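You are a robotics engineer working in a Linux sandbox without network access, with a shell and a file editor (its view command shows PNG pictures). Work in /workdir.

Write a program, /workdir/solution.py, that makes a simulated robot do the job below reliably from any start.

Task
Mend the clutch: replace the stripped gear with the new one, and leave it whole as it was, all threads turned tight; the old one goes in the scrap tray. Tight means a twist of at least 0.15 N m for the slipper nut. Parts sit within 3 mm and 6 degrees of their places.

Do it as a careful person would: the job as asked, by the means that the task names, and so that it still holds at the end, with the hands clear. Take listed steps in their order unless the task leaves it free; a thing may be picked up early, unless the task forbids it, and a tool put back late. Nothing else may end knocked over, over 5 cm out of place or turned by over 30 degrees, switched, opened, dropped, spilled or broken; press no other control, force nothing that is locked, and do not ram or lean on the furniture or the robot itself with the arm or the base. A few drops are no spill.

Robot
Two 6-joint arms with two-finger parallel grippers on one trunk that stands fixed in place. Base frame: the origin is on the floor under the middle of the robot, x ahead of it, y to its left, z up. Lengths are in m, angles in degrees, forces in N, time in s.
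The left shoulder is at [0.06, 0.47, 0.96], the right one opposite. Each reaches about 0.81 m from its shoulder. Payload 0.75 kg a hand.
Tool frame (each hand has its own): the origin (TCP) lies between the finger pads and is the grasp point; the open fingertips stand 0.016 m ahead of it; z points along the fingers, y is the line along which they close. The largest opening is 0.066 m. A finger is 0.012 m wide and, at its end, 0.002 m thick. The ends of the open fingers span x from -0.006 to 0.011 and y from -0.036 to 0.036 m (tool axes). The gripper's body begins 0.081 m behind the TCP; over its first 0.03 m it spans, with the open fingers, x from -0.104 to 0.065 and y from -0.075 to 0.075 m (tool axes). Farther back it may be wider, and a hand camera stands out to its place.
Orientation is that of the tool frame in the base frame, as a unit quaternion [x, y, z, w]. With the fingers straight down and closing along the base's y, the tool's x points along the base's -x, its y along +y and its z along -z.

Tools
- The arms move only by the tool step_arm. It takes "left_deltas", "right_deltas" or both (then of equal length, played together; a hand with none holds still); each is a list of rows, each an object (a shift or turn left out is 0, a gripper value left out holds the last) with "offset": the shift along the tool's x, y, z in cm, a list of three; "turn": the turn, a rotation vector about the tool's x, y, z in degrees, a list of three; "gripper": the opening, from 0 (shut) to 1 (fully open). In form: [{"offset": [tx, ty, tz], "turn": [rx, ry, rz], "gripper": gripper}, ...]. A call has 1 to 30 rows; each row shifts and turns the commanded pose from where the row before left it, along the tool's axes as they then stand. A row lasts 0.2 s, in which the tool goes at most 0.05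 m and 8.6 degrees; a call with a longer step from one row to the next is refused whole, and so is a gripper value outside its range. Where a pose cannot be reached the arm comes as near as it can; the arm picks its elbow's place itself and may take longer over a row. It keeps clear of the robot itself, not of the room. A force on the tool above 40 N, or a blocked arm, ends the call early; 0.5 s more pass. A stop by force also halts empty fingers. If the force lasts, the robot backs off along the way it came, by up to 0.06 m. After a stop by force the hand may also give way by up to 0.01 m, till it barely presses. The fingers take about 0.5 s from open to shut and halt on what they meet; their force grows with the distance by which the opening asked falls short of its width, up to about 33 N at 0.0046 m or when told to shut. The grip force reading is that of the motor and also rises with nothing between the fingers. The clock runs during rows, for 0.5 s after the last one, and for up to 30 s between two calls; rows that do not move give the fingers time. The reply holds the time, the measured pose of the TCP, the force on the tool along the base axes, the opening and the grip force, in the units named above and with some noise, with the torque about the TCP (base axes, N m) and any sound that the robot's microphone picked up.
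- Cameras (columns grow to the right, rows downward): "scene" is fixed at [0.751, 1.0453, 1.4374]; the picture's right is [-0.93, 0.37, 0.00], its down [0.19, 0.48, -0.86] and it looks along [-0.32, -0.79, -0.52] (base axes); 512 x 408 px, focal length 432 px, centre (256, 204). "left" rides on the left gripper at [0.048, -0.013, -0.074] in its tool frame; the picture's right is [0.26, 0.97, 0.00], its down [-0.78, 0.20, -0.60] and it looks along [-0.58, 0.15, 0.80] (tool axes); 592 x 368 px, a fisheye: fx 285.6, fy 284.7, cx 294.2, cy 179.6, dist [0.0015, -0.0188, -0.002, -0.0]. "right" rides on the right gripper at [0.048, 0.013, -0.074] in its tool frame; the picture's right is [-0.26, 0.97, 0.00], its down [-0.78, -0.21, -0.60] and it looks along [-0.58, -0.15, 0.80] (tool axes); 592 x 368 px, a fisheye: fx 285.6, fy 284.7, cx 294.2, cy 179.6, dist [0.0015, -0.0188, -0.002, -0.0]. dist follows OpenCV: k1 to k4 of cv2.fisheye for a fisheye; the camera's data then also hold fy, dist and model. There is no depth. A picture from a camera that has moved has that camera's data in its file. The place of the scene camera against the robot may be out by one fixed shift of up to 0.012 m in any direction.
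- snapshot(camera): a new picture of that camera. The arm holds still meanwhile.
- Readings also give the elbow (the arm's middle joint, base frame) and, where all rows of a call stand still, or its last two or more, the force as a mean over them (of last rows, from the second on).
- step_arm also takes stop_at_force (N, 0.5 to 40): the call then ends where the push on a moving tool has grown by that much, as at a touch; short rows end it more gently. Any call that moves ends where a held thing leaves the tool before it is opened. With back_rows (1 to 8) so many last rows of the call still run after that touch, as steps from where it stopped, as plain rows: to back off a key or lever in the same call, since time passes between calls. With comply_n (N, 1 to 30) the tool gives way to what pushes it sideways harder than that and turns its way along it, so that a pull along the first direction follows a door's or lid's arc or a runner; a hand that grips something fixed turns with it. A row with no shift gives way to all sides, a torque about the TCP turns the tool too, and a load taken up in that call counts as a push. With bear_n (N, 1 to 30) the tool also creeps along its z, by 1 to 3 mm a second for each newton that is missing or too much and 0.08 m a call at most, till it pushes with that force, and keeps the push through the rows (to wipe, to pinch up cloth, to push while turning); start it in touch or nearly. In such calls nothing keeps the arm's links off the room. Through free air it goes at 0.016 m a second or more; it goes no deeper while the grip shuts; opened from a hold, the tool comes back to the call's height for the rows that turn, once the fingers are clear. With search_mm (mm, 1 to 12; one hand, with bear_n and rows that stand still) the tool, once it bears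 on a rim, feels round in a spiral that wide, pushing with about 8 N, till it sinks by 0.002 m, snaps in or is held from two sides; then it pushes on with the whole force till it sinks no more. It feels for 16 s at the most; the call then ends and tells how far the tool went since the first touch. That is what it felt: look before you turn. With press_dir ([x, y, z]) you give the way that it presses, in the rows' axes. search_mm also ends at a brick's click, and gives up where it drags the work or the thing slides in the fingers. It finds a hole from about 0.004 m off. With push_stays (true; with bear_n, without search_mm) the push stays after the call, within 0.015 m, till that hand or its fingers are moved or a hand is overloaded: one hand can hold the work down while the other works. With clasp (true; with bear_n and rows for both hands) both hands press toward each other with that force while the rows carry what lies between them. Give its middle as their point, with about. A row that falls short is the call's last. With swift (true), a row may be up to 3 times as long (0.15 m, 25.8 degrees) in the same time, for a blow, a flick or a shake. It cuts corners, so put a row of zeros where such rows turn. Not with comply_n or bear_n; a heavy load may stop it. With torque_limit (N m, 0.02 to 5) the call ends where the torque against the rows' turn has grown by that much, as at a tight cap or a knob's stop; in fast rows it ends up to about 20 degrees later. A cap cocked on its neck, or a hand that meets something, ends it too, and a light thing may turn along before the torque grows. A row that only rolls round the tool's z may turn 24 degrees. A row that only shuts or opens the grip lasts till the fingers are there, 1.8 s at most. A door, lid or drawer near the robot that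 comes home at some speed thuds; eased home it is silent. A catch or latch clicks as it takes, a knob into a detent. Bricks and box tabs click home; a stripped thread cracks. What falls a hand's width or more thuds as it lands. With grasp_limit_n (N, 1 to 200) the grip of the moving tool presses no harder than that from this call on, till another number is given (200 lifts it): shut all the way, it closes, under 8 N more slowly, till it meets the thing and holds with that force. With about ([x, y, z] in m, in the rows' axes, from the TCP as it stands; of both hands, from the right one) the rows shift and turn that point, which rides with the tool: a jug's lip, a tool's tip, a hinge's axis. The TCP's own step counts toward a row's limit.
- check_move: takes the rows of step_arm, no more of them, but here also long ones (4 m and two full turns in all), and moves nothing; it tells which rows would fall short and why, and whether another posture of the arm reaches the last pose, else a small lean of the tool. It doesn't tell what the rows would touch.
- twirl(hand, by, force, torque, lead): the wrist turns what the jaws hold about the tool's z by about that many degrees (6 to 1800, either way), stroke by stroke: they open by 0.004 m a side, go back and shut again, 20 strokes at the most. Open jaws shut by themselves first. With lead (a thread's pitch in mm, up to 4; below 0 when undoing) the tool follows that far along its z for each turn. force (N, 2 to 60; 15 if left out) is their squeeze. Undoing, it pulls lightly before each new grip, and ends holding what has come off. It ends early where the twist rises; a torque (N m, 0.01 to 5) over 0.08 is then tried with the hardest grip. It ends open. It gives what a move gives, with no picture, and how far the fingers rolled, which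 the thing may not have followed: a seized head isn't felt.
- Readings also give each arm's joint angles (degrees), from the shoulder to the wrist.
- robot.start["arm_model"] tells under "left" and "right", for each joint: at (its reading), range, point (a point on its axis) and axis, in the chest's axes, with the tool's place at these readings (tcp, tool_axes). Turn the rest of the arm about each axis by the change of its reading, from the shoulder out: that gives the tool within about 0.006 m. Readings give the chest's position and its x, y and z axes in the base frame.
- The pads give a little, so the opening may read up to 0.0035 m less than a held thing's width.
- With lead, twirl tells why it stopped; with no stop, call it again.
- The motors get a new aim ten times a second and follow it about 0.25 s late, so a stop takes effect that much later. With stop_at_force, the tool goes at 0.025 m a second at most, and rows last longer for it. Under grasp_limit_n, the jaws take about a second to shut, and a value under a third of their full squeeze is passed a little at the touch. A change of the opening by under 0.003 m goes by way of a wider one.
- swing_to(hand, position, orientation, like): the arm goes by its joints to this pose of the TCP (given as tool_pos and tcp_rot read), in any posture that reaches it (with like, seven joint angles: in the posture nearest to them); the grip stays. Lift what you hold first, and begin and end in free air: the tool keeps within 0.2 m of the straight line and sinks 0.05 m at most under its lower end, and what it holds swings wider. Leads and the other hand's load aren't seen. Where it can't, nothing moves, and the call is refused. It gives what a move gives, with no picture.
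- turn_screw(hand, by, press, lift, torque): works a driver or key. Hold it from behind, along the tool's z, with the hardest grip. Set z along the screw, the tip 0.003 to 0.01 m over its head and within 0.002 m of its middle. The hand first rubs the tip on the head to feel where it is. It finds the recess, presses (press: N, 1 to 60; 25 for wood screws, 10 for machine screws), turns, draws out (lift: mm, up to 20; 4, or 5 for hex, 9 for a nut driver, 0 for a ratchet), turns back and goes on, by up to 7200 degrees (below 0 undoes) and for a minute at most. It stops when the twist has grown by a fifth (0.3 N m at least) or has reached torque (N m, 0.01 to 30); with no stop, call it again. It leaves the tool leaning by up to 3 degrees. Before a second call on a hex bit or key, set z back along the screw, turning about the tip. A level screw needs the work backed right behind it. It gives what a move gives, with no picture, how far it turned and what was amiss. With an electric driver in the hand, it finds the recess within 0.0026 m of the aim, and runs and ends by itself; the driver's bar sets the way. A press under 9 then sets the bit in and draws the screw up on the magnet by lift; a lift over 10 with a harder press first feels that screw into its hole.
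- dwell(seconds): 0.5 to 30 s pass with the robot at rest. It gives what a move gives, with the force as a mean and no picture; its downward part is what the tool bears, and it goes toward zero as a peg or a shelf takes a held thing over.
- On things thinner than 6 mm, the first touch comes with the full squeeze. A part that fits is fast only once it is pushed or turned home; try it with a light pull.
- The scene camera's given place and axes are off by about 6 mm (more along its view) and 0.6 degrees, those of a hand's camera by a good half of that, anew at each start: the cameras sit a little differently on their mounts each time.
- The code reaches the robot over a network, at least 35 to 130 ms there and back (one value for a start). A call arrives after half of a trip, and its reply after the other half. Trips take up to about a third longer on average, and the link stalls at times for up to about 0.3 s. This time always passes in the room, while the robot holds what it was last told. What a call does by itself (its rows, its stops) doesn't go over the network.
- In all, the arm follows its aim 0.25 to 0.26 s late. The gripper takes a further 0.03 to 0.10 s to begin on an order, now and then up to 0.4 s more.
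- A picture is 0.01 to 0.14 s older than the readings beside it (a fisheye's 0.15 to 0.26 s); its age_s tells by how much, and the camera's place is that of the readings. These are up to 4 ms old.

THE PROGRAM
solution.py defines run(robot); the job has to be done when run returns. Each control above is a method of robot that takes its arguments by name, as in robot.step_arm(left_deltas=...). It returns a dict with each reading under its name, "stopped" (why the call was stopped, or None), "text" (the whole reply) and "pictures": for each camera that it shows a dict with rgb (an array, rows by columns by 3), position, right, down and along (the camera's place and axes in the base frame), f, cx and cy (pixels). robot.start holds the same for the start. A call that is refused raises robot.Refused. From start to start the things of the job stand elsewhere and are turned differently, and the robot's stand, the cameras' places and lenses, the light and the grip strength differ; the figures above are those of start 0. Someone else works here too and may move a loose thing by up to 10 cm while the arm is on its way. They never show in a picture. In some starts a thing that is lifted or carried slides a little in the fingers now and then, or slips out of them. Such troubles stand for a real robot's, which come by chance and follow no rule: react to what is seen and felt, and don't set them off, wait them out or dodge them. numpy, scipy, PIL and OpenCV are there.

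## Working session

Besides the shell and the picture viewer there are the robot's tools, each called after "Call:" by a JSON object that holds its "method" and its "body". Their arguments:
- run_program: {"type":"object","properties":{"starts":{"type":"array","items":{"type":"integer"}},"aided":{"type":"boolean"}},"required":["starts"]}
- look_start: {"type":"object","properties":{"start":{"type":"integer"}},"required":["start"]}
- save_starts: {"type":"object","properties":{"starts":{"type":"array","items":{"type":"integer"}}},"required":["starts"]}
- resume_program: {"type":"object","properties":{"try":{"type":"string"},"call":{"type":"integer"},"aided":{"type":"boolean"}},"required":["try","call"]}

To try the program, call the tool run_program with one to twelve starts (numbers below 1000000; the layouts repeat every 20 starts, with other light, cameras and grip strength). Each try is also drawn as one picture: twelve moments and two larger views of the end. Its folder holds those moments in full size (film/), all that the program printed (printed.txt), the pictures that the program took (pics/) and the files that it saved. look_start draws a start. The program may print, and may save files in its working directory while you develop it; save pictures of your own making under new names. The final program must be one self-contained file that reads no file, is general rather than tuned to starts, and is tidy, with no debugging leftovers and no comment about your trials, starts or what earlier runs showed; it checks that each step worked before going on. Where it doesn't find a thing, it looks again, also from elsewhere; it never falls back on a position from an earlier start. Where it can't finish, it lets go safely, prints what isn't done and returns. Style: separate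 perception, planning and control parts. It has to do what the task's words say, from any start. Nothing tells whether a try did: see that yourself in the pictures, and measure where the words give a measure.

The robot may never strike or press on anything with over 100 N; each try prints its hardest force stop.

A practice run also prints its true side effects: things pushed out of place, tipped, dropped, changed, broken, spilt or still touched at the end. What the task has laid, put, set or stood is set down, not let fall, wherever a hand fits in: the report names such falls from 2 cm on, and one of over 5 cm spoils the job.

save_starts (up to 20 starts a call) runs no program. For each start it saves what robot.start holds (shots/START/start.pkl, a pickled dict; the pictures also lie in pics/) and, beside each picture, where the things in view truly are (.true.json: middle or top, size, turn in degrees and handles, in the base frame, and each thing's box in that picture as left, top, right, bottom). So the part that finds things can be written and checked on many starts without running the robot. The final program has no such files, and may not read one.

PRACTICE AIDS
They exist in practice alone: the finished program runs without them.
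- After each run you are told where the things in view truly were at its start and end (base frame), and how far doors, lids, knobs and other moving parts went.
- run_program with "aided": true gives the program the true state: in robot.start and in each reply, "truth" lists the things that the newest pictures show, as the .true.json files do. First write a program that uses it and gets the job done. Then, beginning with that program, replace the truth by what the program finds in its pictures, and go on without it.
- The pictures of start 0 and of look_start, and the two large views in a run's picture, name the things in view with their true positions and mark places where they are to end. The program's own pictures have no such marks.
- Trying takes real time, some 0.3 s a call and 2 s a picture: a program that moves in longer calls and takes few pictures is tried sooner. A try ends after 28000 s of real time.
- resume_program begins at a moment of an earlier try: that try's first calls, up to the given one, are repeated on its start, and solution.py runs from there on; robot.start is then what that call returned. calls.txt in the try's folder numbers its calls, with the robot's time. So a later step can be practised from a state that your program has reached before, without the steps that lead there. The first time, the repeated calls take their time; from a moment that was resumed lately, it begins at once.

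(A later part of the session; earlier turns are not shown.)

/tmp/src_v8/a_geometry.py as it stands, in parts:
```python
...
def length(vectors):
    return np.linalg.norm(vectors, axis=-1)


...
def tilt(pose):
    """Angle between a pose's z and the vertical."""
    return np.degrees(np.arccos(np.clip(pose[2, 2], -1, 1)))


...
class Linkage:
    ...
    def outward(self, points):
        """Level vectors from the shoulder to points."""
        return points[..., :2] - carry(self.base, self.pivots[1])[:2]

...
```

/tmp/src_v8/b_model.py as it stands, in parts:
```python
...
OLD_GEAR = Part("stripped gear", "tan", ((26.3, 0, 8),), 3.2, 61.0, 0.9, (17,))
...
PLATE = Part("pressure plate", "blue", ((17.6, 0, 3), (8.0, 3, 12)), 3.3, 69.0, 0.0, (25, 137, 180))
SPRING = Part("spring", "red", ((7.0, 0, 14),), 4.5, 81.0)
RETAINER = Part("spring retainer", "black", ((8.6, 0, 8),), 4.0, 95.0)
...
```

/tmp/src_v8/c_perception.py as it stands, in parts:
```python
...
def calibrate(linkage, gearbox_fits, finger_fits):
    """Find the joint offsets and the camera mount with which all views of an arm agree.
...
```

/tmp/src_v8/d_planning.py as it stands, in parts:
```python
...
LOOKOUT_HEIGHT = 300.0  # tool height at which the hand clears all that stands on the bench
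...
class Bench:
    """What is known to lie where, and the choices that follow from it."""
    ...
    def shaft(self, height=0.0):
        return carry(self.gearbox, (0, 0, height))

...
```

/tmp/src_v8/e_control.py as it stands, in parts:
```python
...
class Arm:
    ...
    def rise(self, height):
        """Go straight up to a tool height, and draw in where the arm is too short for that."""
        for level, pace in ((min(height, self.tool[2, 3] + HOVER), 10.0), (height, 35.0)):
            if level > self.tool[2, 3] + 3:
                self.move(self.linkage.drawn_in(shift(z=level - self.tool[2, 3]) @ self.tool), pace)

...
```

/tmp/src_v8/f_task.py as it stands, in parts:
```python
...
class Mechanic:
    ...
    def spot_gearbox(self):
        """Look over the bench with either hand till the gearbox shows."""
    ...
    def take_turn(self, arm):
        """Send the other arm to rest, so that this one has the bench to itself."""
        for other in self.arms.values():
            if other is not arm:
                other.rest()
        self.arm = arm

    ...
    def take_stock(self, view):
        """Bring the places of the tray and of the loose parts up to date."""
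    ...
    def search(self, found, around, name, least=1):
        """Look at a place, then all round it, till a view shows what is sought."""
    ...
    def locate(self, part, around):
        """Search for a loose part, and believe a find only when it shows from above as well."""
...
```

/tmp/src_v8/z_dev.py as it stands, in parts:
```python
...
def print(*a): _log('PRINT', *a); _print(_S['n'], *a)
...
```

```bash
cd /workdir && cat src/d_planning.py src/e_control.py
```

```text
# ======================================================================
# Planning
# ======================================================================

SHAFT, BENCH, TRAY = "on the shaft", "on the bench", "in the scrap tray"
HOVER = 35.0            # height over a grasp from which the hand takes its last look
TRAVEL_HEIGHT = 155.0   # tool height at which what it holds clears the shaft
LOOKOUT_HEIGHT = 300.0  # tool height at which the hand clears all that stands on the bench
LEANS = (0, 10, 20, 30, 40)
RIGHTING_LEAN = 45      # a toppled part is taken leaning back, and set down leaning forward by this much
WORK_RADIUS = 240.0     # how far from the shaft parts are set down
SECOND_LEG = 50.0       # cost of setting a part down on its way, as against the hand's room in mm
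SECOND_ARM = 25.0
FAILED_SPOT = 500.0

Hold = namedtuple("Hold", "linkage lean")
Hold.__doc__ = "Which arm carries a part, and how far its hand leans."
Leg = namedtuple("Leg", "hold place")
Leg.__doc__ = "A hold, and the place where it sets the part down (None: on the shaft)."


def jaw_opening(part):
    return min(part.width + 12, WIDEST)


def is_toppled(stance):
    return tilt(stance) > 10


def grasp_pose(part, place, yaw, lean=0.0):
    """Tool pose for a part that stands at a place."""
    height = part.grip_height + 4 * np.sin(np.radians(abs(lean)))
    return shift(*place) @ shift(z=height) @ downward(yaw, lean) @ shift(*-FINGERTIP)


def viewpoint(linkage, target, distance, spin=0.0, lean=0.0, slant=0.0):
    """A tool pose from which the camera has the target in front of the fingers."""
    sight = linkage.mount[:3, 3] + distance * unit(linkage.mount[:3, 2] + (0, 0, 0.5))
    for lean in range(int(lean), 41, 5):
        tool = (shift(*target) @ downward(bearing(linkage.outward(target)), lean)
                @ turn(x=slant) @ turn(z=-spin) @ shift(*-sight))
        tool[2, 3] = max(tool[2, 3], TRAVEL_HEIGHT)
        if linkage.stretch(tool) < 0.97:
            break
    return linkage.drawn_in(tool)


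def resting_pose(linkage):
    """High up before the arm's own shoulder, clear of the work."""
    shoulder = -linkage.outward(np.zeros(2))
    yaw = -30 * np.sign(shoulder[1])
    return shift(*shoulder, LOOKOUT_HEIGHT + 20) @ turn(z=yaw) @ shift(x=230) @ downward()


def signed_distance(region, speck):
    """Distance in cells to a region's border, positive inside; holes up to `speck` cells are ignored."""
    region = cv2.morphologyEx(np.uint8(region), cv2.MORPH_CLOSE,
                              cv2.getStructuringElement(cv2.MORPH_ELLIPSE, (speck, speck)))
    return cv2.distanceTransform(region, cv2.DIST_L2, 5) - cv2.distanceTransform(1 - region, cv2.DIST_L2, 5)


def lack(wanted, values):
    return np.maximum(wanted - values, 0)


class Bench:
    """What is known to lie where, and the choices that follow from it."""

    CELL, HALF = 5.0, 500.0

    def __init__(self, gearbox, worker, helper):
        self.gearbox, self.tray = gearbox, None
        self.stack = [OLD_GEAR, *CLAMPING_PARTS]
        self.loose = {}         # the stance of each part that is off the shaft
        self.mistaken = []      # parts and places that a closer look did not bear out
        self.tried = []         # spots at which the held part could not be set down
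        self.worker = worker
        self.holds = [Hold(linkage, lean) for linkage in (worker, helper) for lean in LEANS]
        self.upright_hold = self.holds[0]
        self.cells = grid(self.HALF, self.CELL) + (*gearbox[:2, 3], 0)
        self.votes = np.zeros(self.cells.shape[:2])
        self.room = self.headroom = np.zeros(self.votes.shape, np.float32)

    def shaft(self, height=0.0):
        return carry(self.gearbox, (0, 0, height))

    def shaft_yaw(self):
        """The upright hand's yaw at the shaft: its fingers close across the line to the pinion."""
        yaw = heading(self.gearbox) - 10
        spin = wrapped(yaw - bearing(self.worker.outward(self.shaft())))
        return yaw if abs(spin) < 120 else yaw + 180

    def above_shaft(self, height):
        """Tool pose with the fingertips at a height over the shaft's tip."""
        return shift(*self.shaft(SHAFT_TOP + height)) @ downward(self.shaft_yaw()) @ shift(*-FINGERTIP)

    def in_tray(self, points, margin=0.0):
        if self.tray is None:
            return np.zeros(np.shape(points)[:-1], bool)
        return np.abs(carry(inverse(self.tray), points)[..., :2]).max(axis=-1) < TRAY_HALF + margin

    def on_base(self, points, margin=0.0):
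        local = carry(inverse(self.gearbox), points)[..., :2]
        return np.all((local > BASE_CORNERS[0, :2] - margin) & (local < BASE_CORNERS[2, :2] + margin), axis=-1)

    def behind_edge(self, point):
        """Whether bare wood has been seen nearer to the robot than a point."""
        return np.sum(self.cells[self.votes > 0, 0] < point[0]) > 40

    def floor(self, place):
        """Height of what a part at this place rests on."""
        point = np.array([*place[:2], 0])
        return TRAY_FLOOR if self.in_tray(point) else BASE_CORNERS[0, 2] if self.on_base(point) else 0.0

    def has(self, part, goal):
        """Whether a part is at its goal."""
        if part not in self.loose:
            return goal == SHAFT and part in self.stack
        stance = self.loose[part]
        return not is_toppled(stance) and goal == (TRAY if self.in_tray(stance[:3, 3], 8 - TRAY_HALF) else BENCH)

    def is_vacant(self, part, place):
        """Whether a part can be at a place: in no other thing, and not where it was seen by mistake."""
        taken = [(carry(self.gearbox, disc[:3]), disc[3]) for disc in GEARBOX_DISCS]
        taken += [(stance[:3, 3], max(part.radius, other.radius))
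                  for other, stance in self.loose.items() if other != part]
        taken += [(spot, part.radius + 5) for other, spot in self.mistaken if other == part]
        in_rim = part.radius < 10 and self.in_tray(place, 3) and not self.in_tray(place, -7)
        return (not in_rim and self.on_map(self.headroom, place) > -15
                and all(length((place - middle)[:2]) > radius for middle, radius in taken))

    def map_wood(self, view):
        """Add the bare wood that a view shows.

        `room` is the distance from all that is not bench.  `headroom` leaves the front edge out
        of account: it is the distance from the other things on the bench, which may be tall.
        """
        steep = length(self.cells[..., :2] - view.eye[:2, 3]) < 2 * view.eye[2, 3]
        seen = steep & view.sees(self.cells, discs=self.blinds())
        self.votes += seen * (view.at(view.likeness("wood") - 0.5 * view.likeness("black"), self.cells) - 0.3)
        for part, stance in self.loose.items():
            self.votes[length(self.cells - stance[:3, 3]) < part.radius + 10] = 0.2
        free = (self.votes > 0) | self.on_base(self.cells, 15) | self.in_tray(self.cells, 15)
        front = np.percentile(self.cells[free][:, 0], 10)
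        self.room = self.CELL * signed_distance(free, 7)
        self.headroom = self.CELL * signed_distance(free | (self.cells[..., 0] < front), 17)

    def on_map(self, chart, points):
        return View.pick(chart, (points[..., :2] - self.cells[0, 0, :2]) / self.CELL)

    def obstacles(self, but):
        """The things of the job as upright cylinders (x, y, top, radius)."""
        def placed(pose, points, radii):
            return np.column_stack([carry(pose, points), np.broadcast_to(radii, len(points))])

        found = [placed(self.gearbox, GEARBOX_DISCS[:, :3], GEARBOX_DISCS[:, 3]),
                 placed(self.gearbox, polygon_edges(BASE_CORNERS, 12)[0], 2.0),
                 placed(self.gearbox, [(0, 0, SHAFT_TOP)], RETAINER.radius)]
        if but not in self.stack:
            found.append(placed(self.gearbox, [(0, 0, PLATE.seat)], OLD_GEAR.radius))
        if self.tray is not None:
            found.append(placed(self.tray, polygon_edges(TRAY_CORNERS * (0.96, 0.96, 1), 10)[0], 2.0))
        found += [placed(shift(*stance[:3, 3]), [(0, 0, part.height)], part.radius)
                  for part, stance in self.loose.items() if part != but]
        return np.vstack(found)

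    def blinds(self):
        """Level discs that cover what the gearbox and its stack hide from a camera."""
        discs = [disc for part in self.stack for disc in part_discs(part, shift(z=part.seat), 2.0)]
        discs = np.array([*discs, *GEARBOX_DISCS])
        return np.column_stack([carry(self.gearbox, discs[:, :3]), discs[:, 3]])

    def lookout(self, linkage, target, spin=0.0):
        """The closest view of a target that keeps the hand off the other things on the bench."""
        tool = viewpoint(linkage, target, 260, spin)
        if self.on_map(self.headroom, tool[:3, 3]) > length(HAND_BODY[:, :2]).max():
            return tool
        return viewpoint(linkage, target, 1.4 * LOOKOUT_HEIGHT, spin)

    def grasps(self, part, places, hold, yaws=np.arange(-180, 180, 12)):
        """For each place, the cost of the roomiest grasp of a part there, and the hand's yaw."""
        obstacles, linkage = self.obstacles(part), hold.linkage
        finger = np.vstack([FINGER_OUTLINE, polygon_edges(FINGER_OUTLINE, 1, closed=False)[0], FINGER_ROOT])
        finger = finger + (0, jaw_opening(part) / 2, 0)
        hand = np.vstack([finger, finger * (1, -1, 1), HAND_BODY, WRIST])
        costs = np.full((len(yaws), len(places)), np.inf)
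        for row, yaw in zip(costs, yaws):
            tool = grasp_pose(part, np.zeros(3), yaw, hold.lean)
            spin = np.abs(wrapped(yaw - bearing(linkage.outward(places).T)))
            stretch = linkage.stretch(shift(z=HOVER) @ tool, places)
            able = (spin < (70 if hold.lean else 165)) & (stretch < 0.97) & (stretch > min(0.02 * hold.lean, 0.55))
            if not able.any():
                continue
            points = places[able, None] + carry(tool, hand)
            gaps = np.full(points.shape[:2], np.inf)
            for x, y, top, radius in obstacles:
                beside = np.hypot(points[..., 0] - x, points[..., 1] - y) - radius
                gaps = np.minimum(gaps, np.maximum(beside, points[..., 2] - top))
            gaps = (gaps - 0.05 * (FINGERTIP[2] - hand[:, 2])).min(axis=1)
            crowding = np.maximum(lack(20 + 0.25 * np.minimum(points[..., 2], 100), self.on_map(self.headroom, points)),
                                  4 * lack(8, self.on_map(self.room, points)) * (points[..., 2] < 45)).max(axis=1)
            cost = lack(8, gaps) ** 2 + crowding * (1 + crowding / 15) + 0.04 * spin[able] + hold.lean ** 2 / 60
            row[able] = np.where(gaps > 1, cost, np.inf)
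        return costs.min(axis=0), yaws[costs.argmin(axis=0)]

    def grasp(self, part, place, hold):
        """The roomiest tool pose for a part at a place."""
        (cost,), (yaw,) = self.grasps(part, place[None], hold)
        if np.isinf(cost):
            raise Mishap(f"the hand has no room round the {part.name}")
        return grasp_pose(part, place, yaw, hold.lean)

    def pick(self, part, goal):
        """How to take a loose part: the hold with which it is to be carried, the tool's pose and its own."""
        stance = self.loose[part]
        place = stance[:3, 3]
        if not is_toppled(stance):
            hold = self.next_leg(part, goal).hold
            tool = self.grasp(part, place, hold)
            return hold, tool, shift(*place) @ turn(z=heading(tool) + 180)
        tip, either_way = tilt(stance), len(part.discs) == 1
        yaws = bearing(stance[:, 2]) + np.arange(0, 360, 12 if tip > 170 else 180 if either_way or tip < 45 else 360)
        options = []
        for hold in self.holds + [Hold(linkage, -lean) for linkage, lean in self.holds if 0 < lean <= 30 and tip > 45]:
            (cost,), (yaw,) = self.grasps(part, place[None], hold, yaws)
            options.append((cost + 2 * hold.lean + SECOND_LEG * (hold.linkage is not self.worker), yaw, hold))
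        cost, yaw, hold = min(options, key=lambda option: option[0])
        if np.isinf(cost):
            raise Mishap(f"no hand has a way to take the toppled {part.name}")
        pose = part.pose(shift(*place) @ turn(z=yaw) @ turn(y=tip) if tip > 45 else stance)
        ahead = (carry(pose, (0, 0, part.discs[0][2] / 2)) - place)[2] * np.tan(np.radians(hold.lean))
        tool = shift(*(0.7 * ahead * turn(z=yaw)[:3, 0])) @ grasp_pose(part, place, yaw, hold.lean)
        return Hold(hold.linkage, RIGHTING_LEAN if tip > 45 else hold.lean), tool, pose

    def leeway(self, part, spots):
        """How much room a part has at each spot, beyond what it and the fingers need."""
        obstacles = self.obstacles(part)
        gaps = (length(spots[..., None, :2] - obstacles[:, :2]) - obstacles[:, 3]).min(axis=-1)
        leeway = np.minimum(gaps, self.on_map(self.room, spots) - 5) - part.radius - 12
        return np.where(self.in_tray(spots) | self.on_base(spots), -np.inf, leeway)

    def next_leg(self, part, goal, held_by=None):
        """The first leg of the cheapest way to take a part to its goal."""
        def costs_at(places):
            return np.array([self.grasps(part, places, hold)[0] for hold in holds])

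        def only(one):
            return np.array([[0 if hold == one else np.inf] for hold in holds])

        holds = self.holds + [held_by] * (held_by is not None)
        helping = np.array([[hold.linkage is not self.worker] for hold in holds])
        if held_by:
            taking = only(held_by)
        elif part in self.stack:
            taking = only(self.upright_hold) if goal == BENCH else np.where(
                helping, np.inf, costs_at(self.shaft(part.seat)[None]))
        else:
            taking = costs_at(self.loose[part][None, :3, 3]) + SECOND_ARM * helping
        place = carry(self.tray, (0, 0, TRAY_FLOOR)) if goal == TRAY else None
        putting = costs_at(place[None]) + SECOND_ARM * helping if goal == TRAY else only(self.upright_hold)
        direct = taking + putting + (np.inf if goal == BENCH else 0)
        if direct.min() < taking.min() + putting.min() + SECOND_LEG:
            return Leg(holds[direct.argmin()], place)

        spots = self.cells[::3, ::3][self.room[::3, ::3] > 0]
        spots = spots[(self.leeway(part, spots) > 5) & (length(spots - self.shaft()) < WORK_RADIUS)]
        stopping = costs_at(spots)
        onward = (stopping + putting).min(axis=0)
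        last_shoulder = length(holds[putting.argmin()].linkage.outward(spots))
        onward = np.where(np.isinf(onward), putting.min() + 3 * SECOND_LEG + 0.5 * last_shoulder, onward)
        bother = (0.5 * lack(20, self.leeway(part, spots)) + 0.1 * lack(80, self.on_map(self.room, spots))
                  + 0.03 * length(spots - self.shaft()))
        for tried in self.tried:
            bother += FAILED_SPOT * (length(spots - tried) < 40)
        if goal == BENCH:
            bother += 0.1 * lack(250, length(spots - self.tray[:3, 3]))
        total = taking + stopping + onward + bother + SECOND_LEG
        if np.isinf(min(total.min(initial=np.inf), direct.min())):
            raise Mishap(f"no hand has a way to put the {part.name} {goal}")
        if direct.min() <= total.min(initial=np.inf):
            return Leg(holds[direct.argmin()], place)
        hold, spot = np.unravel_index(total.argmin(), total.shape)
        return Leg(holds[hold], spots[spot])


# ======================================================================
# Control
# ======================================================================

GENTLE, FIRM = 25, 200  # limits of the grip force; FIRM is all that the hand has
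TOUCH, PRESS = 7, 18    # upward forces: one that friction seldom feigns, and one that it never does


class Arm:
    """Moves one soft-jointed arm to true poses in the bench frame."""

    def __init__(self, robot, side):
        self.robot, self.side = robot, side
        self.linkage = Linkage(robot.start, side)
        self.bias = np.zeros(6)                                 # how far each joint rests off its aim
        self.slack = np.array([0.3, 0.6, 0.5, 0.25, 0.2, 0.3])  # how far friction makes it trail
        self.held = None
        self.note(robot.start)
        self.command = self.linkage.chain(self.joints)[0]

    @property
    def tool(self):
        return self.linkage.tool(self.joints)

    def note(self, reply):
        self.joints = self.linkage.read(reply)
        self.opening = 1000 * reply[self.side + "_opening"]
        self.push = reply[self.side + "_ft_force"][2]
        self.torque = reply[self.side + "_wrist_torque"][2]

    def error(self, goal):
        """The shift and turn that the fingertips lack of a tool pose."""
        return self.linkage.gap(goal @ shift(*FINGERTIP), self.tool @ shift(*FINGERTIP))

    def has_lost(self):
        """Whether the fingers no longer stand at the width of the part that they took."""
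        return self.held is not None and abs(self.opening - self.held.width) > 3

    def play(self, steps, opening=None, **options):
        """Send tool-frame steps as rows; returns why the robot stopped, if it did."""
        rows = [{"offset": (step[:3] / 10).tolist(), "turn": step[3:].tolist()} for step in steps]
        if opening is not None:
            rows[0]["gripper"] = float(opening / WIDEST)
        stopped = None
        for first in range(0, len(rows), 30):
            try:
                reply = self.robot.step_arm(**{self.side + "_deltas": rows[first:first + 30]}, **options)
            except self.robot.Refused as refusal:
                raise Mishap(f"a move was refused: {refusal}") from refusal
            self.note(reply)
            stopped = reply["stopped"]
            if stopped:
                self.command = self.linkage.chain(self.joints)[0]
                break
            for step in steps[first:first + 30]:
                self.command = self.command @ twist(step)
        return stopped

    def glide(self, goal, pace=35.0, pause=0, extra=0.0, opening=None):
        """Go straight to a pose, aiming each joint beyond it by its friction."""
        target = self.linkage.joints_for(goal, self.joints)
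        travel = target - self.joints
        first = self.joints + self.bias
        last = target + self.bias + extra + np.clip(2 * travel, -self.slack, self.slack)
        start, end = self.command[:3, 3], self.linkage.chain(last)[0][:3, 3]
        askew = untwist(inverse(self.linkage.chain(first)[0]) @ self.command)[3:]
        count = int(length(end - start) / pace) + 1
        for _ in range(4):
            poses = [shift(*(start + share * (end - start)))
                     @ attitude(self.linkage.chain(first + share * (last - first))[0]) @ turn(*((1 - share) * askew))
                     for share in np.linspace(0, 1, count + 1)]
            steps = [untwist(inverse(a) @ b) for a, b in zip(poses, poses[1:])]
            turning = max(length(step[3:]) for step in steps)
            if turning < 8:
                break
            count = int(count * turning / 8) + 1
        stopped = self.play(steps + [np.zeros(6)] * pause, opening)
        if self.has_lost():
            raise Mishap(f"the {self.held.name} has left the fingers")
        if stopped:
            raise Mishap(f"the {self.side} arm stopped: {stopped}")
        return travel, target - self.joints

    def move(self, goal, pace=35.0, pause=0, opening=None):
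        """Glide through free air, and learn the joints' friction from where they stop."""
        travel, short = self.glide(goal, pace, pause, opening=opening)
        lesson = 0.2 * np.clip(short, -1, 1) * (np.abs(travel) > 1)
        self.bias = self.bias + lesson
        self.slack = np.clip(self.slack + 0.5 * lesson * np.sign(travel), 0.1, 1.2)

    def settle(self, goal, across=0.4, along=2.0):
        """Nudge the tool till it stands at a pose, within so much across and along the vertical."""
        extra = np.zeros(6)
        for attempt in range(20):
            gap = self.error(goal)
            if max(length(gap[:2]) / across, abs(gap[2]) / along, length(gap[3:]) / 2) < 1 + attempt / 12:
                return
            if self.push > PRESS:
                self.glide(shift(z=5) @ self.tool, 5.0)
                break
            extra = 0.9 * extra + 0.3 * self.glide(goal, 5.0, extra=extra)[1]
        raise Mishap(f"the {self.side} hand stays {length(gap[:3]):.1f} mm off its goal")

    def rise(self, height):
        """Go straight up to a tool height, and draw in where the arm is too short for that."""
        for level, pace in ((min(height, self.tool[2, 3] + HOVER), 10.0), (height, 35.0)):
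            if level > self.tool[2, 3] + 3:
                self.move(self.linkage.drawn_in(shift(z=level - self.tool[2, 3]) @ self.tool), pace)

    def travel(self, goal, opening=None):
        """Go to a pose; unless it is near at hand, rise first, cross over and come down on it."""
        gap = self.linkage.gap(goal, self.tool)
        if length(gap[:2]) > 15 or length(gap[3:]) > 20:
            height = max(TRAVEL_HEIGHT, goal[2, 3] - 25, self.tool[2, 3] - 25)
            self.rise(height)
            if goal[2, 3] < height - 3:
                self.move(self.linkage.drawn_in(shift(z=height - goal[2, 3]) @ goal), opening=opening)
        self.move(goal, 25.0, pause=2, opening=opening)

    def rest(self):
        pose = resting_pose(self.linkage)
        if length(self.tool[:3, 3] - pose[:3, 3]) > 50:
            self.travel(pose)

    def feel(self, goal, beyond=10.0, step=2.5, aside=np.inf):
        """Go down to a pose, and beyond, till something resists; returns how far short of it.

        The hand waits for its trailing joints whenever it strays more than `aside` from the line.
        """
        short, extra = self.tool[2, 3] - goal[2, 3], np.zeros(6)
        for aim in np.arange(short - step, -beyond - step, -step):
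            for _ in range(6):
                trail = self.glide(shift(z=aim) @ goal, 3.0, extra=extra)[1]
                if length(self.error(goal)[:2]) < aside or self.push > TOUCH:
                    break
                extra = 0.7 * extra + 0.2 * np.clip(trail, -0.5, 0.5)
            before, short = short, self.tool[2, 3] - goal[2, 3]
            lagging = short - aim > (4 if self.push > TOUCH else 8)
            if lagging and before - short < 0.3 * step or self.push > PRESS and short - aim > 2:
                self.glide(shift(z=short) @ goal, 5.0)
                break
        return short

    def lift(self, goal):
        """Go up to a pose in short steps; False if something holds the hand back."""
        for aim in np.arange(self.tool[2, 3] + 5, goal[2, 3] + 5, 5):
            before = self.tool[2, 3]
            self.glide(shift(z=aim - goal[2, 3]) @ goal, 3.0)
            if aim - self.tool[2, 3] > 12 and self.tool[2, 3] - before < 1.5:
                return False
        return True

    def roll(self, angle, sink=0.0):
        """Roll about the tool's z, clockwise as seen from above."""
        count = int(abs(angle) / 22) + 1
        self.play([np.array([0, 0, sink, 0, 0, angle]) / count] * count)

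    def idle_torque(self):
        """What the wrist's torque reads while the empty hand rolls clockwise."""
        readings = []
        for _ in range(8):
            self.roll(6)
            readings.append(self.torque)
        return np.median(readings)

    def wait(self, rows=3, opening=None, **options):
        self.play([np.zeros(6)] * rows, opening, **options)

    def open(self, opening):
        self.held = None
        self.wait(3, opening)

    def let_go(self):
        """Lower the held part straight down till it touches something, and leave it there."""
        self.feel(shift(z=FINGERTIP[2] - self.tool[2, 3]) @ self.tool)
        self.open(jaw_opening(self.held))

    def grip(self, part, force=GENTLE):
        self.wait(4, 0.0, grasp_limit_n=force)
        if abs(self.opening - part.width) > 2.5:
            found = self.opening
            self.open(max(jaw_opening(part), min(found + 8, WIDEST)))
            raise Mishap(f"the fingers closed to {found:.0f} mm, which is not the {part.name}'s width")
        self.held = part

    def view(self):
        picture = self.robot.snapshot(camera=self.side)["pictures"][self.side]
        return View(picture, self.linkage, self.joints, self.opening)
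```

```bash
cd /workdir && diff -r src /tmp/src_v8 && echo same && ls runs | tail -15 && cat dev/tr.sh && cat dev/lib.py && cat src/z_dev.py && cat build.sh
```

```text
same
029_start310
029_start311
029_start314
029_start319
030_start305
031_start412
031_start413
031_start414
031_start415
031_start416
031_start417
031_start418
031_start419
031_start420
031_start421
#!/bin/sh
# tr.sh run from to
awk -v a=$2 -v b=$3 '$1>=a && $1<=b' /workdir/runs/$1/trace.txt | sed -E 's/^ *([0-9]+) +[0-9.]+ /\1 /; s/ +/ /g; s/ -> None//; s/\[ /[/g' | grep -Ev "${4:-XXXX}" | cut -c1-150
import sys,glob,pickle,types,os
os.environ['OMP_NUM_THREADS']='1'
sys.path.insert(0,'/workdir/dev')
from mont import mont
S=types.ModuleType('S');sys.modules['S']=S
for f in sorted(glob.glob('/workdir/src/[a-y]*.py')): exec(compile(open(f).read(),f,'exec'),S.__dict__)
from S import *
np.set_printoptions(precision=2,suppress=True,linewidth=200)
def oldlog(run,start=None):
    L=pickle.load(open(f'/workdir/runs/{run}/log.pkl','rb'))
    st=pickle.load(open('/workdir/shots/%s/start.pkl'%run.split('start')[1],'rb'))
    K=Linkage(st,'left');V=[]
    for tag,cam,snap,last in L:
        if cam!='left' or 'left' not in snap.get('pictures',{}): continue
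        v=View(snap['pictures']['left'],K,K.read(last),1000*last['left_opening']);v.tag=tag;v.truth={t['name']:t for t in snap.get('truth',[])};V.append(v)
    return K,V
def draw(v,centre,size=200,z=3,pts=(),marks=None,gamma=1):
    c=np.round(centre)-size//2
    M=np.float32([[z,0,-c[0]*z+(z-1)/2],[0,z,-c[1]*z+(z-1)/2]])
    im=np.uint8(np.clip(cv2.warpAffine(255*(v.rgb[...,::-1]/255)**gamma*(0.8+0.2*v.open[...,None]),M,(size*z,size*z),flags=cv2.INTER_CUBIC),0,255)).copy()
    f=lambda p:tuple(np.int32(np.round((M[:,:2]@p+M[:,2])*8)))
    if marks is not None:
        for p in marks.pixels: cv2.circle(im,f(p),10,(255,0,255),-1,cv2.LINE_AA,3)
    for p in (v.project(pts) if len(pts) else ()): cv2.circle(im,f(p),7,(0,255,0),-1,cv2.LINE_AA,3)
    return im
NAMES={'stripped gear':OLD_GEAR,'new gear':NEW_GEAR,'pressure plate':PLATE,'slipper spring':SPRING,'spring retainer':RETAINER,'slipper nut':NUT}
BYNAME={p.name:p for p in NAMES.values()}
import copy
def newlog(run):
    d=sorted(glob.glob(f'/workdir/runs/{run}'.rstrip('/')+'*'),key=len)[0]
    L=pickle.load(open(d+'/log.pkl','rb'))
    L['K']={s:Linkage(L['start'],s) for s in('left','right')}
    def view(i,final=False):
        r=L['views'][i];K=copy.copy(L['K'][r['side']])
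        K.offsets,K.mount,K.base=L['cal'][r['side']] if final else r['cal']
        if 'gains' in r: K.gains=r['gains']
        pic=dict(r['pic']);pic['rgb']=cv2.imdecode(pic['rgb'],1)
        v=View(pic,K,r['joints'],r['opening']);v.r=r;v.index=i
        v.truth={t['name']:t for t in (r['truth'] or []) if t.get('tilt') is not None}
        return v
    L['view']=view;L['dir']=d
    return L
def label(im,t):
    cv2.putText(im,t,(4,16),cv2.FONT_HERSHEY_SIMPLEX,0.5,(0,0,0),3);cv2.putText(im,t,(4,16),cv2.FONT_HERSHEY_SIMPLEX,0.5,(255,255,255),1);return im
def truepos(L,i):
    """last known true centres (program frame) and whether listed in view i"""
    if 'sh' not in L:
        L['sh']=next(np.array(t['centre'])*1000*(1,1,0)+(0,0,850) for v in L['views'] for t in v['truth'] or [] if t['name']=='stripped gear')
        L['G']=levelled(next(v['gearbox'] for v in L['views'] if v['gearbox'] is not None))
    out={}
    for j in sorted(range(len(L['views'])),key=lambda j:-abs(j-i+0.1)-1000*(j>i)):
        for t in L['views'][j]['truth'] or []:
            if t['name'] in NAMES and 'centre' in t: out[NAMES[t['name']]]=(carry(L['G'],np.array(t['centre'])*1000-L['sh']),j==i)
    return out


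# ---- development wrapper: traces calls and saves the views
import pickle as _pk, time as _time, traceback as _tb
np.set_printoptions(precision=2, suppress=True, linewidth=200)
_S = dict(n=0, t=0, truth=[], views=[], calls=[], depth=0, where=[])
_T = open('trace.txt', 'w')
_print = print
def _log(*a): _print('%4d %6.1f' % (_S['n'], _S['t']), ' ' * _S['depth'], *a, file=_T, flush=True)
def print(*a): _log('PRINT', *a); _print(_S['n'], *a)
def _f(x):
    if isinstance(x, Part): return x.name
    if isinstance(x, Hold): return '%s/%d' % (x.linkage.side, x.lean)
    if isinstance(x, Fit): return 'Fit(%s %.2f)' % (untwist(x.pose), x.support)
    if isinstance(x, View): return 'v%d' % x.index
    if isinstance(x, (Arm, Linkage)): return x.side
    if isinstance(x, np.ndarray): return str(x[:3, 3] if x.shape == (4, 4) else x)
    if isinstance(x, (float, np.floating)): return '%.2f' % x
    if isinstance(x, (tuple, list)): return '(' + ','.join(map(_f, x[:4])) + ')'
    return str(x) if isinstance(x, (str, int, bool, np.bool_, type(None))) else ''
def _wrap(owner, name, enter=False, more=None):
    fn = owner[name] if isinstance(owner, dict) else owner.__dict__.get(name)
    if fn is None or isinstance(fn, staticmethod): return
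    def w(*a, **k):
        n = _S['n']
        if enter: _log('>', name, *map(_f, a))
        _S['depth'] += 1; _S['where'].append(name)
        try: r = fn(*a, **k)
        finally: _S['depth'] -= 1; _S['where'].pop()
        if not enter or more: _log(name, *map(_f, a[:4]), '->', _f(r), '[%d]' % (_S['n'] - n), more(*a) if more else '')
        return r
    if isinstance(owner, dict): owner[name] = w
    else: setattr(owner, name, w)
for _n in 'survey calibrate search refind_gearbox take_from_shaft take_from_bench set_down put_on_shaft bring unscrew tighten locate recover inspect'.split(): _wrap(Mechanic, _n, True)
_wrap(Arm, 'idle_torque'); _wrap(Mechanic, 'sight_on_shaft', more=lambda m, v, p: p in m.bench.stack)
_wrap(Mechanic, 'track_gearbox', more=lambda m, v: '%s %s' % (untwist(m.bench.gearbox), m.bench.shaft(113)))
_held = fit_held
def fit_held(v, p, ih):
    f = _held(v, p, ih); _log('held v%d' % v.index, untwist(inverse(v.tool @ ih) @ f.pose)[:5], '%.2f o=%.1f' % (f.support, v.opening)); return f
_wrap(Mechanic, 'seize', more=lambda m, *a: '%s o=%.1f' % (untwist(m.in_hand @ turn(y=180)), m.arm.opening))
_wrap(Mechanic, 'take_stock', more=lambda m, *a: 'tray %s ' % _f(m.bench.tray) + ' '.join('%s(%d,%d%s)' % (p.colour[:3], q[0, 3], q[1, 3], ' t%d' % tilt(q) if tilt(q) > 5 else '') for p, q in m.bench.loose.items()))
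_wrap(Mechanic, 'confirm', more=lambda m, p, *a: _f(m.bench.loose.get(p)) + (' t%d a%d' % (tilt(m.bench.loose[p]), bearing(m.bench.loose[p][:, 2])) if p in m.bench.loose and tilt(m.bench.loose[p]) > 5 else ''))
_wrap(Arm, 'settle', more=lambda a, g, *r: a.linkage.gap(a.tool, g))
_wrap(Arm, 'feel', more=lambda a, g, *r: a.linkage.gap(a.tool, g))
_wrap(Arm, 'roll', more=lambda a, *r: 'T=%.2f o=%.1f q6=%.1f %s' % (a.torque, a.opening, a.joints[5], _f(a.tool)))
_cal = calibrate
def calibrate(K, b, f):
    r = _cal(K, b, f); _log('cal', r[0], untwist(inverse(K.given_mount) @ r[1])[:3], untwist(r[2]), r[3], len(f)); return r
_view = Arm.view
def _v(a):
    v = _view(a); v.index = len(_S['views']); K = a.linkage; m = _S['m']; b = m.bench
    pic = dict(_S['pic']); pic['rgb'] = cv2.imencode('.png', pic['rgb'])[1]
    _S['views'].append(dict(pic=pic, side=a.side, joints=v.joints, opening=v.opening, cal=(K.offsets, K.mount, K.base), gains=K.gains, truth=_S['truth'], n=_S['n'], where='/'.join(_S['where']),
        held=a.held and a.held.name, in_hand=m.in_hand, gearbox=b and b.gearbox, tray=b and b.tray, stack=b and [p.name for p in b.stack], loose=b and {p.name: q for p, q in b.loose.items()}))
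    for t in [t for t in _S['truth'] or [] if t.get('tilt') is not None]:
        key = (tuple(t.get('centre', t.get('top', ()))), t.get('tilt')); old = _S.setdefault('seen', {}).get(t['name'])
        if old and (np.abs(np.subtract(old[0], key[0])).max() > 0.0015 or abs((old[1] or 0) - (key[1] or 0)) > 1):
            _log('   TRUTH v%d' % v.index, t['name'], np.array(key[0]) * 1000 - (0, 0, 850), 'tilt', key[1]); old = None
        if not old: _S['seen'][t['name']] = key
    return v
Arm.view = _v
_glide = Arm.glide
def _g(a, goal, *r, **k):
    q0 = a.joints
    try: return _glide(a, goal, *r, **k)
    finally: _S['calls'].append(dict(n=_S['n'], side=a.side, where='/'.join(_S['where']), goal=goal, tool=a.tool, q0=q0, q=a.joints, cmd=a.command, bias=a.bias, slack=a.slack, F=_S['last'][a.side + '_ft_force'], o=a.opening))
Arm.glide = _g
class _Robot:
    def __init__(s, r): s.r = r; s.start = r.start; s.Refused = r.Refused
    def __getattr__(s, name):
        def call(**k):
            r = getattr(s.r, name)(**k); _S['n'] += 1; _S['t'] = r.get('time_s', _S['t'])
            if name == 'snapshot': _S['pic'] = r['pictures'][k['camera']]; _S['truth'] = r.get('truth')
            else: _S['last'] = r
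            snd = {k: v for k, v in r.items() if 'sound' in k or 'heard' in k}
            if r.get('stopped') or snd: _log('STOP', r.get('stopped'), snd)
            return r
        return call
def run(robot):
    t0 = _time.time(); _S['last'] = robot.start
    try:
        m = _S['m'] = Mechanic(_Robot(robot))
        globals().get('_experiment', Mechanic.mend)(m)
    except Exception:
        _log(_tb.format_exc()); _print(_tb.format_exc()[-600:])
    finally:
        _log('END real %.0f cpu %.0f views %d' % (_time.time() - t0, _time.process_time(), len(_S['views'])))
        _pk.dump(dict(start=dict(robot.start), views=_S['views'], calls=_S['calls'], cal={s: (a.linkage.offsets, a.linkage.mount, a.linkage.base) for s, a in _S['m'].arms.items()}), open('log.pkl', 'wb'))
#!/bin/sh
# build.sh [dev [extra files]] : concatenates src/ into solution.py
cd /workdir
if [ "$1" = dev ]; then shift; cat src/[a-y]*.py src/z_dev.py "$@" > solution.py; else cat src/[a-y]*.py > solution.py; fi
python -c "import ast;ast.parse(open('solution.py').read())"
```

```bash
cd /workdir && cat runs/031_start414/printed.txt; echo ----; cat runs/031_start417/printed.txt; echo ----; cat runs/031_start419/printed.txt; ls runs/031_start414; ls dev; cat dev/x_topple.py
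```

```text
Setback: the slipper nut has left the fingers.
Setback: the spring has left the fingers.
solution.py:383: RuntimeWarning: divide by zero encountered in divide
  share = (z - points[..., 2]) / sight[..., 2]
Setback: the spring is nowhere to be seen.
Setback: the spring is nowhere to be seen.
Setback: the spring is nowhere to be seen.
Setback: the spring is nowhere to be seen.
The nut is tight: it resists with 0.27 N m.
The clutch is mended.
----
Setback: the pressure plate has left the fingers.
Setback: the pressure plate is nowhere to be seen.
Setback: the pressure plate is nowhere to be seen.
Setback: the pressure plate is nowhere to be seen.
Setback: the pressure plate is nowhere to be seen.
Setback: the pressure plate is nowhere to be seen.
Setback: the pressure plate is nowhere to be seen.
Setback: the pressure plate is nowhere to be seen.
Not done: put the pressure plate on the shaft; put the spring on the shaft; put the spring retainer on the shaft; put the slipper nut on the shaft; tighten the slipper nut.
----
Setback: the right camera's views of the gearbox do not agree.
The nut is tight: it resists with 0.28 N m.
The clutch is mended.
calls.txt
film
film.png
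pics
printed.txt
solution.py
ba0.py
ba1.py
base0.py
cal.pkl
ed.py
ex0.py
geo0.py
lib.py
mont.py
pm.py
t_box.py
t_cal.py
t_cast.py
t_find.py
t_find2.py
t_find3.py
t_fing.py
t_first.py
t_gb.py
t_leg.py
t_neg.py
t_neg2.py
t_part.py
t_plan.py
t_reg.py
t_reg2.py
t_starts.py
t_top.py
t_tray.py
t_tray2.py
t_tray3.py
t_wood.py
t_wood2.py
t_wood3.py
tr.sh
traypos.py
x_drop.py
x_giveup.py
x_moved.py
x_topple.py
def _tilt(part):
    name = {'spring': 'slipper spring'}.get(part.name, part.name)
    return [t['tilt'] for t in _S['truth'] if t['name'] == name]
def _experiment(m):
    m.survey(); m.unscrew(); a = m.arm; b = m.bench
    def topple(part):
        for lean in (-38, -33, -28, -23) if part == PLATE else (-30, -25, -20):
            place = b.loose[part][:3, 3]
            try: tool = b.grasp(part, place, Hold(a.linkage, lean)); break
            except Mishap: pass
        else: return print('cannot topple', part.name)
        def pick(p, g):
            place = b.loose[p][:3, 3]; t = grasp_pose(p, place, heading(tool) + 180, lean)
            return Hold(a.linkage, RIGHTING_LEAN), t, shift(*place) @ turn(z=heading(t) + 180)
        b.pick = pick
        try: m.take_from_bench(part, BENCH)
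        finally: del b.pick
        m.strays.add(part); m.set_down(part, BENCH)
    for part in (NUT, RETAINER, SPRING, PLATE):
        if not m.attempt(partial(m.bring, part, BENCH)): break
        try: topple(part)
        except Mishap as e: print('topple:', e)
        print('toppled', part.name, _tilt(part))
        ok = m.attempt(partial(m.bring, part, BENCH))
        print('righted', part.name, ok, _tilt(part))
    m.attempt(a.rest)
```

```bash
cd /workdir && sed -n '238,256p' runs/031_start414/calls.txt | cut -c1-260; ls runs/031_start414/pics | sed -n '1,200p' | tr '\n' ' '; cat runs/031_start414/pics/249*.json | head -50; cat dev/x_drop.py; cat src/a_geometry.py | sed -n '1,215p'
```

```text
238 329.6 s snapshot
239 334.6 s step_arm
240 334.6 s snapshot
241 336.9 s step_arm
242 337.9 s step_arm
243 340.9 s step_arm
244 340.9 s snapshot
245 343.3 s step_arm
246 345.2 s step_arm
247 345.3 s snapshot
248 346.3 s step_arm
249 348.2 s step_arm
250 348.3 s snapshot
251 351.0 s step_arm
252 351.0 s snapshot
253 353.4 s step_arm
254 355.3 s step_arm
255 355.4 s snapshot
256 357.1 s step_arm
000_left.json 000_left.png 000_right.json 000_right.png 000_scene.json 000_scene.png 005_left.json 005_left.png 008_left.json 008_left.png 011_left.json 011_left.png 013_left.json 013_left.png 016_left.json 016_left.png 018_left.json 018_left.png 021_left.json 021_left.png 024_left.json 024_left.png 026_left.json 026_left.png 029_left.json 029_left.png 031_left.json 031_left.png 034_left.json 034_left.png 037_left.json 037_left.png 042_left.json 042_left.png 052_left.json 052_left.png 064_left.json 064_left.png 077_left.json 077_left.png 092_left.json 092_left.png 106_left.json 106_left.png 119_left.json 119_left.png 132_left.json 132_left.png 150_left.json 150_left.png 155_left.json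 155_left.png 169_left.json 169_left.png 177_left.json 177_left.png 179_left.json 179_left.png 183_left.json 183_left.png 206_left.json 206_left.png 219_left.json 219_left.png 224_left.json 224_left.png 242_left.json 242_left.png 249_left.json 249_left.png 251_left.json 251_left.png 255_left.json 255_left.png 259_left.json 259_left.png 261_left.json 261_left.png 266_left.json 266_left.png 268_left.json 268_left.png 270_left.json 270_left.png 273_left.json 273_left.png 276_left.json 276_left.png 280_left.json 280_left.png 283_left.json 283_left.png 286_left.json 286_left.png 288_left.json 288_left.png 292_left.json 292_left.png 296_left.json 296_left.png 298_left.json 298_left.png 302_left.json 302_left.png 305_left.json 305_left.png 307_left.json 307_left.png 310_left.json 310_left.png 312_left.json 312_left.png 317_left.json 317_left.png 320_left.json 320_left.png 323_left.json 323_left.png 325_left.json 325_left.png 328_left.json 328_left.png 332_left.json 332_left.png 335_left.json 335_left.png 339_left.json 339_left.png 341_left.json 341_left.png 343_left.json 343_left.png 346_left.json 346_left.png 349_left.json 349_left.png 353_left.json 353_left.png 356_left.json 356_left.png 359_left.json 359_left.png 361_left.json 361_left.png 364_left.json 364_left.png 369_left.json 369_left.png 371_left.json 371_left.png 375_left.json 375_left.png 377_left.json 377_left.png 379_left.json 379_left.png 382_left.json 382_left.png 385_left.json 385_left.png 389_left.json 389_left.png 392_left.json 392_left.png 395_left.json 395_left.png 397_left.json 397_left.png 400_left.json 400_left.png 425_left.json 425_left.png 443_left.json 443_left.png 446_left.json 446_left.png 472_left.json 472_left.png 489_left.json 489_left.png 492_left.json 492_left.png 512_left.json 512_left.png 523_left.json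 523_left.png 528_left.json 528_left.png 551_left.json 551_left.png 562_left.json 562_left.png 568_left.json 568_left.png 588_left.json 588_left.png 649_left.json 649_left.png 654_left.json 654_left.png {"position": [0.3489, 0.3581, 1.0828], "right": [0.0419, 0.9989, 0.0232], "down": [0.7865, -0.0473, 0.6157], "along": [0.6161, -0.0074, -0.7877], "f": 285.6, "cx": 294.2, "cy": 179.6, "fy": 284.7, "dist": [0.0015, -0.0188, -0.002, -0.0], "model": "fisheye", "age_s": 0.194}def _truth(m, part):
    name = {'spring': 'slipper spring'}.get(part.name, part.name)
    T = {t['name']: t for t in _S['truth']}
    if 'gearbox' in T: _S.setdefault('sh', np.array(T['stripped gear']['centre']) * 1000 * (1, 1, 0) + (0, 0, 850))
    return (np.array(T[name]['centre']) * 1000 - _S['sh'], T[name]['tilt']) if name in T else None
def _experiment(m):
    rng = np.random.default_rng(int(abs(m.arm.joints[0]) * 1e4))
    m.survey(); _truth(m, NUT); m.unscrew(); a = m.arm; b = m.bench
    for part in (NUT, RETAINER, SPRING, PLATE, OLD_GEAR):
        m.take_from_shaft(part, BENCH)
        m.over_shaft()
        ang = rng.uniform(0, 360); d = rng.choice([0, 25, 50, 120]); u = turn(z=ang)[:3, 0]
        if d:
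            a.move(shift(*(u * (d - 25))) @ b.above_shaft(26))
            a.held = None
            st = untwist(inverse(a.command) @ shift(*(u * 15)) @ a.command)
            a.play([st] * 4, jaw_opening(part))
        else: a.open(jaw_opening(part))
        a.wait(10)
        for spin in (0, 90, -90):
            a.travel(viewpoint(a.linkage, b.shaft(), 300, spin), WIDEST); a.view()
            t = _truth(m, part)
            if t: break
        print('DROP', part.name, d, round(ang), t)
    a.rest()
"""Replace the stripped gear of a slipper clutch.

The hand camera and the arm are calibrated against the gearbox; then the nut is
unscrewed, the stack is laid out on the bench, the gears are exchanged and the
stack is rebuilt and tightened.

Lengths are in mm and angles in degrees.  A pose is a 4x4 matrix.  The bench
frame is the robot's base frame with z counted from the bench top.
"""
from collections import namedtuple
from contextlib import suppress
from dataclasses import dataclass
from functools import partial
from itertools import cycle, islice

import cv2
import numpy as np
from scipy.optimize import least_squares
from scipy.spatial.transform import Rotation


class Mishap(Exception):
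    """A step did not work out; the message tells what was seen or felt."""


# ======================================================================
# Geometry
# ======================================================================


def twist(values):
    """Pose from a shift (first three values) and a rotation vector."""
    pose = np.eye(4)
    pose[:3, :3] = cv2.Rodrigues(np.radians(np.asarray(values[3:], float)))[0]
    pose[:3, 3] = values[:3]
    return pose


def untwist(pose):
    turned = Rotation.from_matrix(pose[:3, :3]).as_rotvec(degrees=True)
    return np.concatenate([pose[:3, 3], turned])


def shift(x=0.0, y=0.0, z=0.0):
    return twist((x, y, z, 0, 0, 0))


def turn(x=0.0, y=0.0, z=0.0):
    return twist((0, 0, 0, x, y, z))


def frame(origin, axes):
    """Pose from an origin and three roughly orthonormal axes."""
    pose = shift(*origin)
    pose[:3, :3] = Rotation.from_matrix(np.transpose(axes)).as_matrix()
    return pose


def inverse(pose):
    return np.linalg.inv(pose)


def carry(pose, points):
    return np.asarray(points, float) @ pose[:3, :3].T + pose[:3, 3]


def length(vectors):
    return np.linalg.norm(vectors, axis=-1)


def unit(vectors):
    return vectors / np.maximum(length(vectors), 1e-9)[..., None]


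def bearing(vector):
    return np.degrees(np.arctan2(vector[1], vector[0]))


def wrapped(angle):
    return (angle + 180) % 360 - 180


def tilt(pose):
    """Angle between a pose's z and the vertical."""
    return np.degrees(np.arccos(np.clip(pose[2, 2], -1, 1)))


def heading(pose):
    return bearing(pose[:, 0])


def attitude(pose):
    return shift(*-pose[:3, 3]) @ pose


def levelled(pose):
    """The pose stood upright on the bench."""
    return shift(*pose[:2, 3]) @ turn(z=heading(pose))


def downward(yaw=0.0, lean=0.0):
    """Tool pointing down, its camera facing `yaw` and its tips leaning that way."""
    return turn(z=yaw) @ turn(y=180 - lean)


def circle(radius, height=0.0, count=24):
    angle = np.linspace(0, 2 * np.pi, count, endpoint=False)
    return np.stack([radius * np.cos(angle), radius * np.sin(angle), np.full(count, height)], -1)


def line(first, last, count):
    return np.linspace(np.asarray(first, float), np.asarray(last, float), count)


def grid(half, step, height=0.0):
    """Square grid of points in a level plane, indexed [y, x]."""
    ticks = np.arange(-round(half / step), round(half / step) + 1) * step
    x, y = np.meshgrid(ticks, ticks)
    return np.stack([x, y, np.full(x.shape, float(height))], -1)


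class Linkage:
    """Kinematics of one arm, with the corrections that calibration finds."""

    def __init__(self, start, side):
        model = start["arm_model"][side]
        chest = frame(1000 * np.asarray(start["chest position"]), start["chest axes"])
        self.side = side
        self.used = length(np.asarray(model["axis"], float)) > 0.5
        self.home = np.asarray(model["at"], float)[self.used]
        self.limits = np.asarray(model["range"], float)[self.used]
        self.pivots = carry(chest, 1000 * np.asarray(model["point"])[self.used])
        self.axes = unit(np.asarray(model["axis"], float)[self.used]) @ chest[:3, :3].T
        self.home_tool = chest @ frame(1000 * np.asarray(model["tcp"]), model["tool_axes"])
        picture = start["pictures"][side]
        eye = frame(1000 * np.asarray(picture["position"]),
                    [picture["right"], picture["down"], picture["along"]])
        self.given_mount = inverse(self.chain(self.read(start))[0]) @ eye
        self.mount = self.given_mount
        self.offsets = np.zeros(6)
        self.base = shift(z=-USUAL_BENCH_HEIGHT)
        self.gains = np.ones(3)     # of the camera's colour channels
        self.calibrated = False

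    def correct(self, offsets, mount, displacement, gains):
        self.offsets, self.mount, self.base, self.gains = offsets, mount, displacement @ self.base, gains
        self.calibrated = True

    def chain(self, joints):
        """Uncorrected tool pose in the base frame, and its Jacobian."""
        pose, pivots, axes = np.eye(4), [], []
        for pivot, axis, angle in zip(self.pivots, self.axes, joints - self.home):
            pivots.append(carry(pose, pivot))
            axes.append(pose[:3, :3] @ axis)
            link = turn(*(axis * angle))
            link[:3, 3] = pivot - link[:3, :3] @ pivot
            pose = pose @ link
        pose = pose @ self.home_tool
        sweep = np.radians(np.cross(axes, pose[:3, 3] - pivots))
        return pose, np.hstack([sweep, axes]).T

    @staticmethod
    def gap(goal, pose):
        return np.concatenate([goal[:3, 3] - pose[:3, 3], untwist(goal @ inverse(pose))[3:]])

    def told(self, reply):
        """Tool pose as the robot reports it."""
        axes = Rotation.from_quat(reply[self.side + "_tcp_rot"]).as_matrix().T
        return frame(1000 * np.asarray(reply[self.side + "_tool_pos"]), axes)

    def read(self, reply):
        """Joint readings, sharpened by the more finely rounded tool pose."""
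        joints = np.asarray(reply[self.side + "_joint angles"], float)[self.used]
        pose, jacobian = self.chain(joints)
        gap = self.gap(self.told(reply), pose)
        return joints + np.linalg.solve(jacobian.T @ jacobian + np.eye(6), jacobian.T @ gap)

    def tool(self, joints):
        """True tool pose in the bench frame."""
        return self.base @ self.chain(joints + self.offsets)[0]

    def solve(self, goal, joints):
        """Joints, near the given ones, that bring the uncorrected chain to a pose."""
        for _ in range(60):
            pose, jacobian = self.chain(joints)
            gap = self.gap(goal, pose)
            if np.abs(gap).max() < 0.005:
                return wrapped(joints)
            step = np.linalg.solve(jacobian.T @ jacobian + 1e-3 * np.eye(6), jacobian.T @ gap)
            joints = joints + step * min(1.0, 20 / np.abs(step).max())
        raise Mishap(f"a pose is beyond the {self.side} arm's reach")

    def joints_for(self, tool, near):
        """Joint readings at which the tool truly has the given pose, as far as their ranges allow."""
        joints = self.solve(inverse(self.base) @ tool, near + self.offsets) - self.offsets
        return np.clip(joints, self.limits[:, 0] + 2, self.limits[:, 1] - 2)

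    def outward(self, points):
        """Level vectors from the shoulder to points."""
        return points[..., :2] - carry(self.base, self.pivots[1])[:2]

    def stretch(self, tool, moves=0.0):
        """The share of the arm's full length that a tool pose takes, when shifted by each of the moves."""
        wrist = carry(tool, (0, 0, -length(self.home_tool[:3, 3] - self.pivots[4]))) + moves
        full = length(self.pivots[2] - self.pivots[1]) + length(self.pivots[4] - self.pivots[2])
        return length(wrist - carry(self.base, self.pivots[1])) / full

    def drawn_in(self, tool):
        """The pose itself or, if that is too far away, one nearer to the shoulder."""
        inward = shift(*(-3 * unit(self.outward(tool[:3, 3]))))
        for _ in range(200):
            if self.stretch(tool) < 0.98:
                break
            tool = inward @ tool
        return tool
```

```bash
cd /workdir && cat > dev/x_resume.py <<'EOF'
def _resume(m, stack):
    for arm in m.arms.values():
        arm.rise(LOOKOUT_HEIGHT)
    g = globals(); fg = g['find_gearbox']
    g['find_gearbox'] = lambda v, s, *a, **k: fg(v, stack, *a, **k)
    try: gearbox = m.spot_gearbox()
    finally: g['find_gearbox'] = fg
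    m.worker, helper = sorted(m.arms.values(), key=lambda arm: length(arm.linkage.outward(gearbox[:, 3])))
    m.take_turn(m.worker)
    gearbox, views = m.calibrate(m.worker, gearbox, stack)
    b = m.bench = Bench(gearbox, m.worker.linkage, helper.linkage); b.stack = list(stack)
    for view in views: m.take_stock(view)
    m.search(lambda view: b.tray is not None, b.shaft(), "the scrap tray", least=3)
EOF
cat > dev/x_414.py <<'EOF'
def _experiment(m):
    _resume(m, [OLD_GEAR, PLATE]); b = m.bench
    b.loose.pop(SPRING, None); m.strays.add(SPRING)
    try: m.locate(SPRING, b.loose[RETAINER][:3, 3] if RETAINER in b.loose else b.shaft())
    except Mishap as e: print(e)
    print({p.name: (q[:3, 3], tilt(q)) for p, q in b.loose.items()})
EOF
./build.sh dev dev/x_resume.py dev/x_414.py
```

```text
(no output)
```

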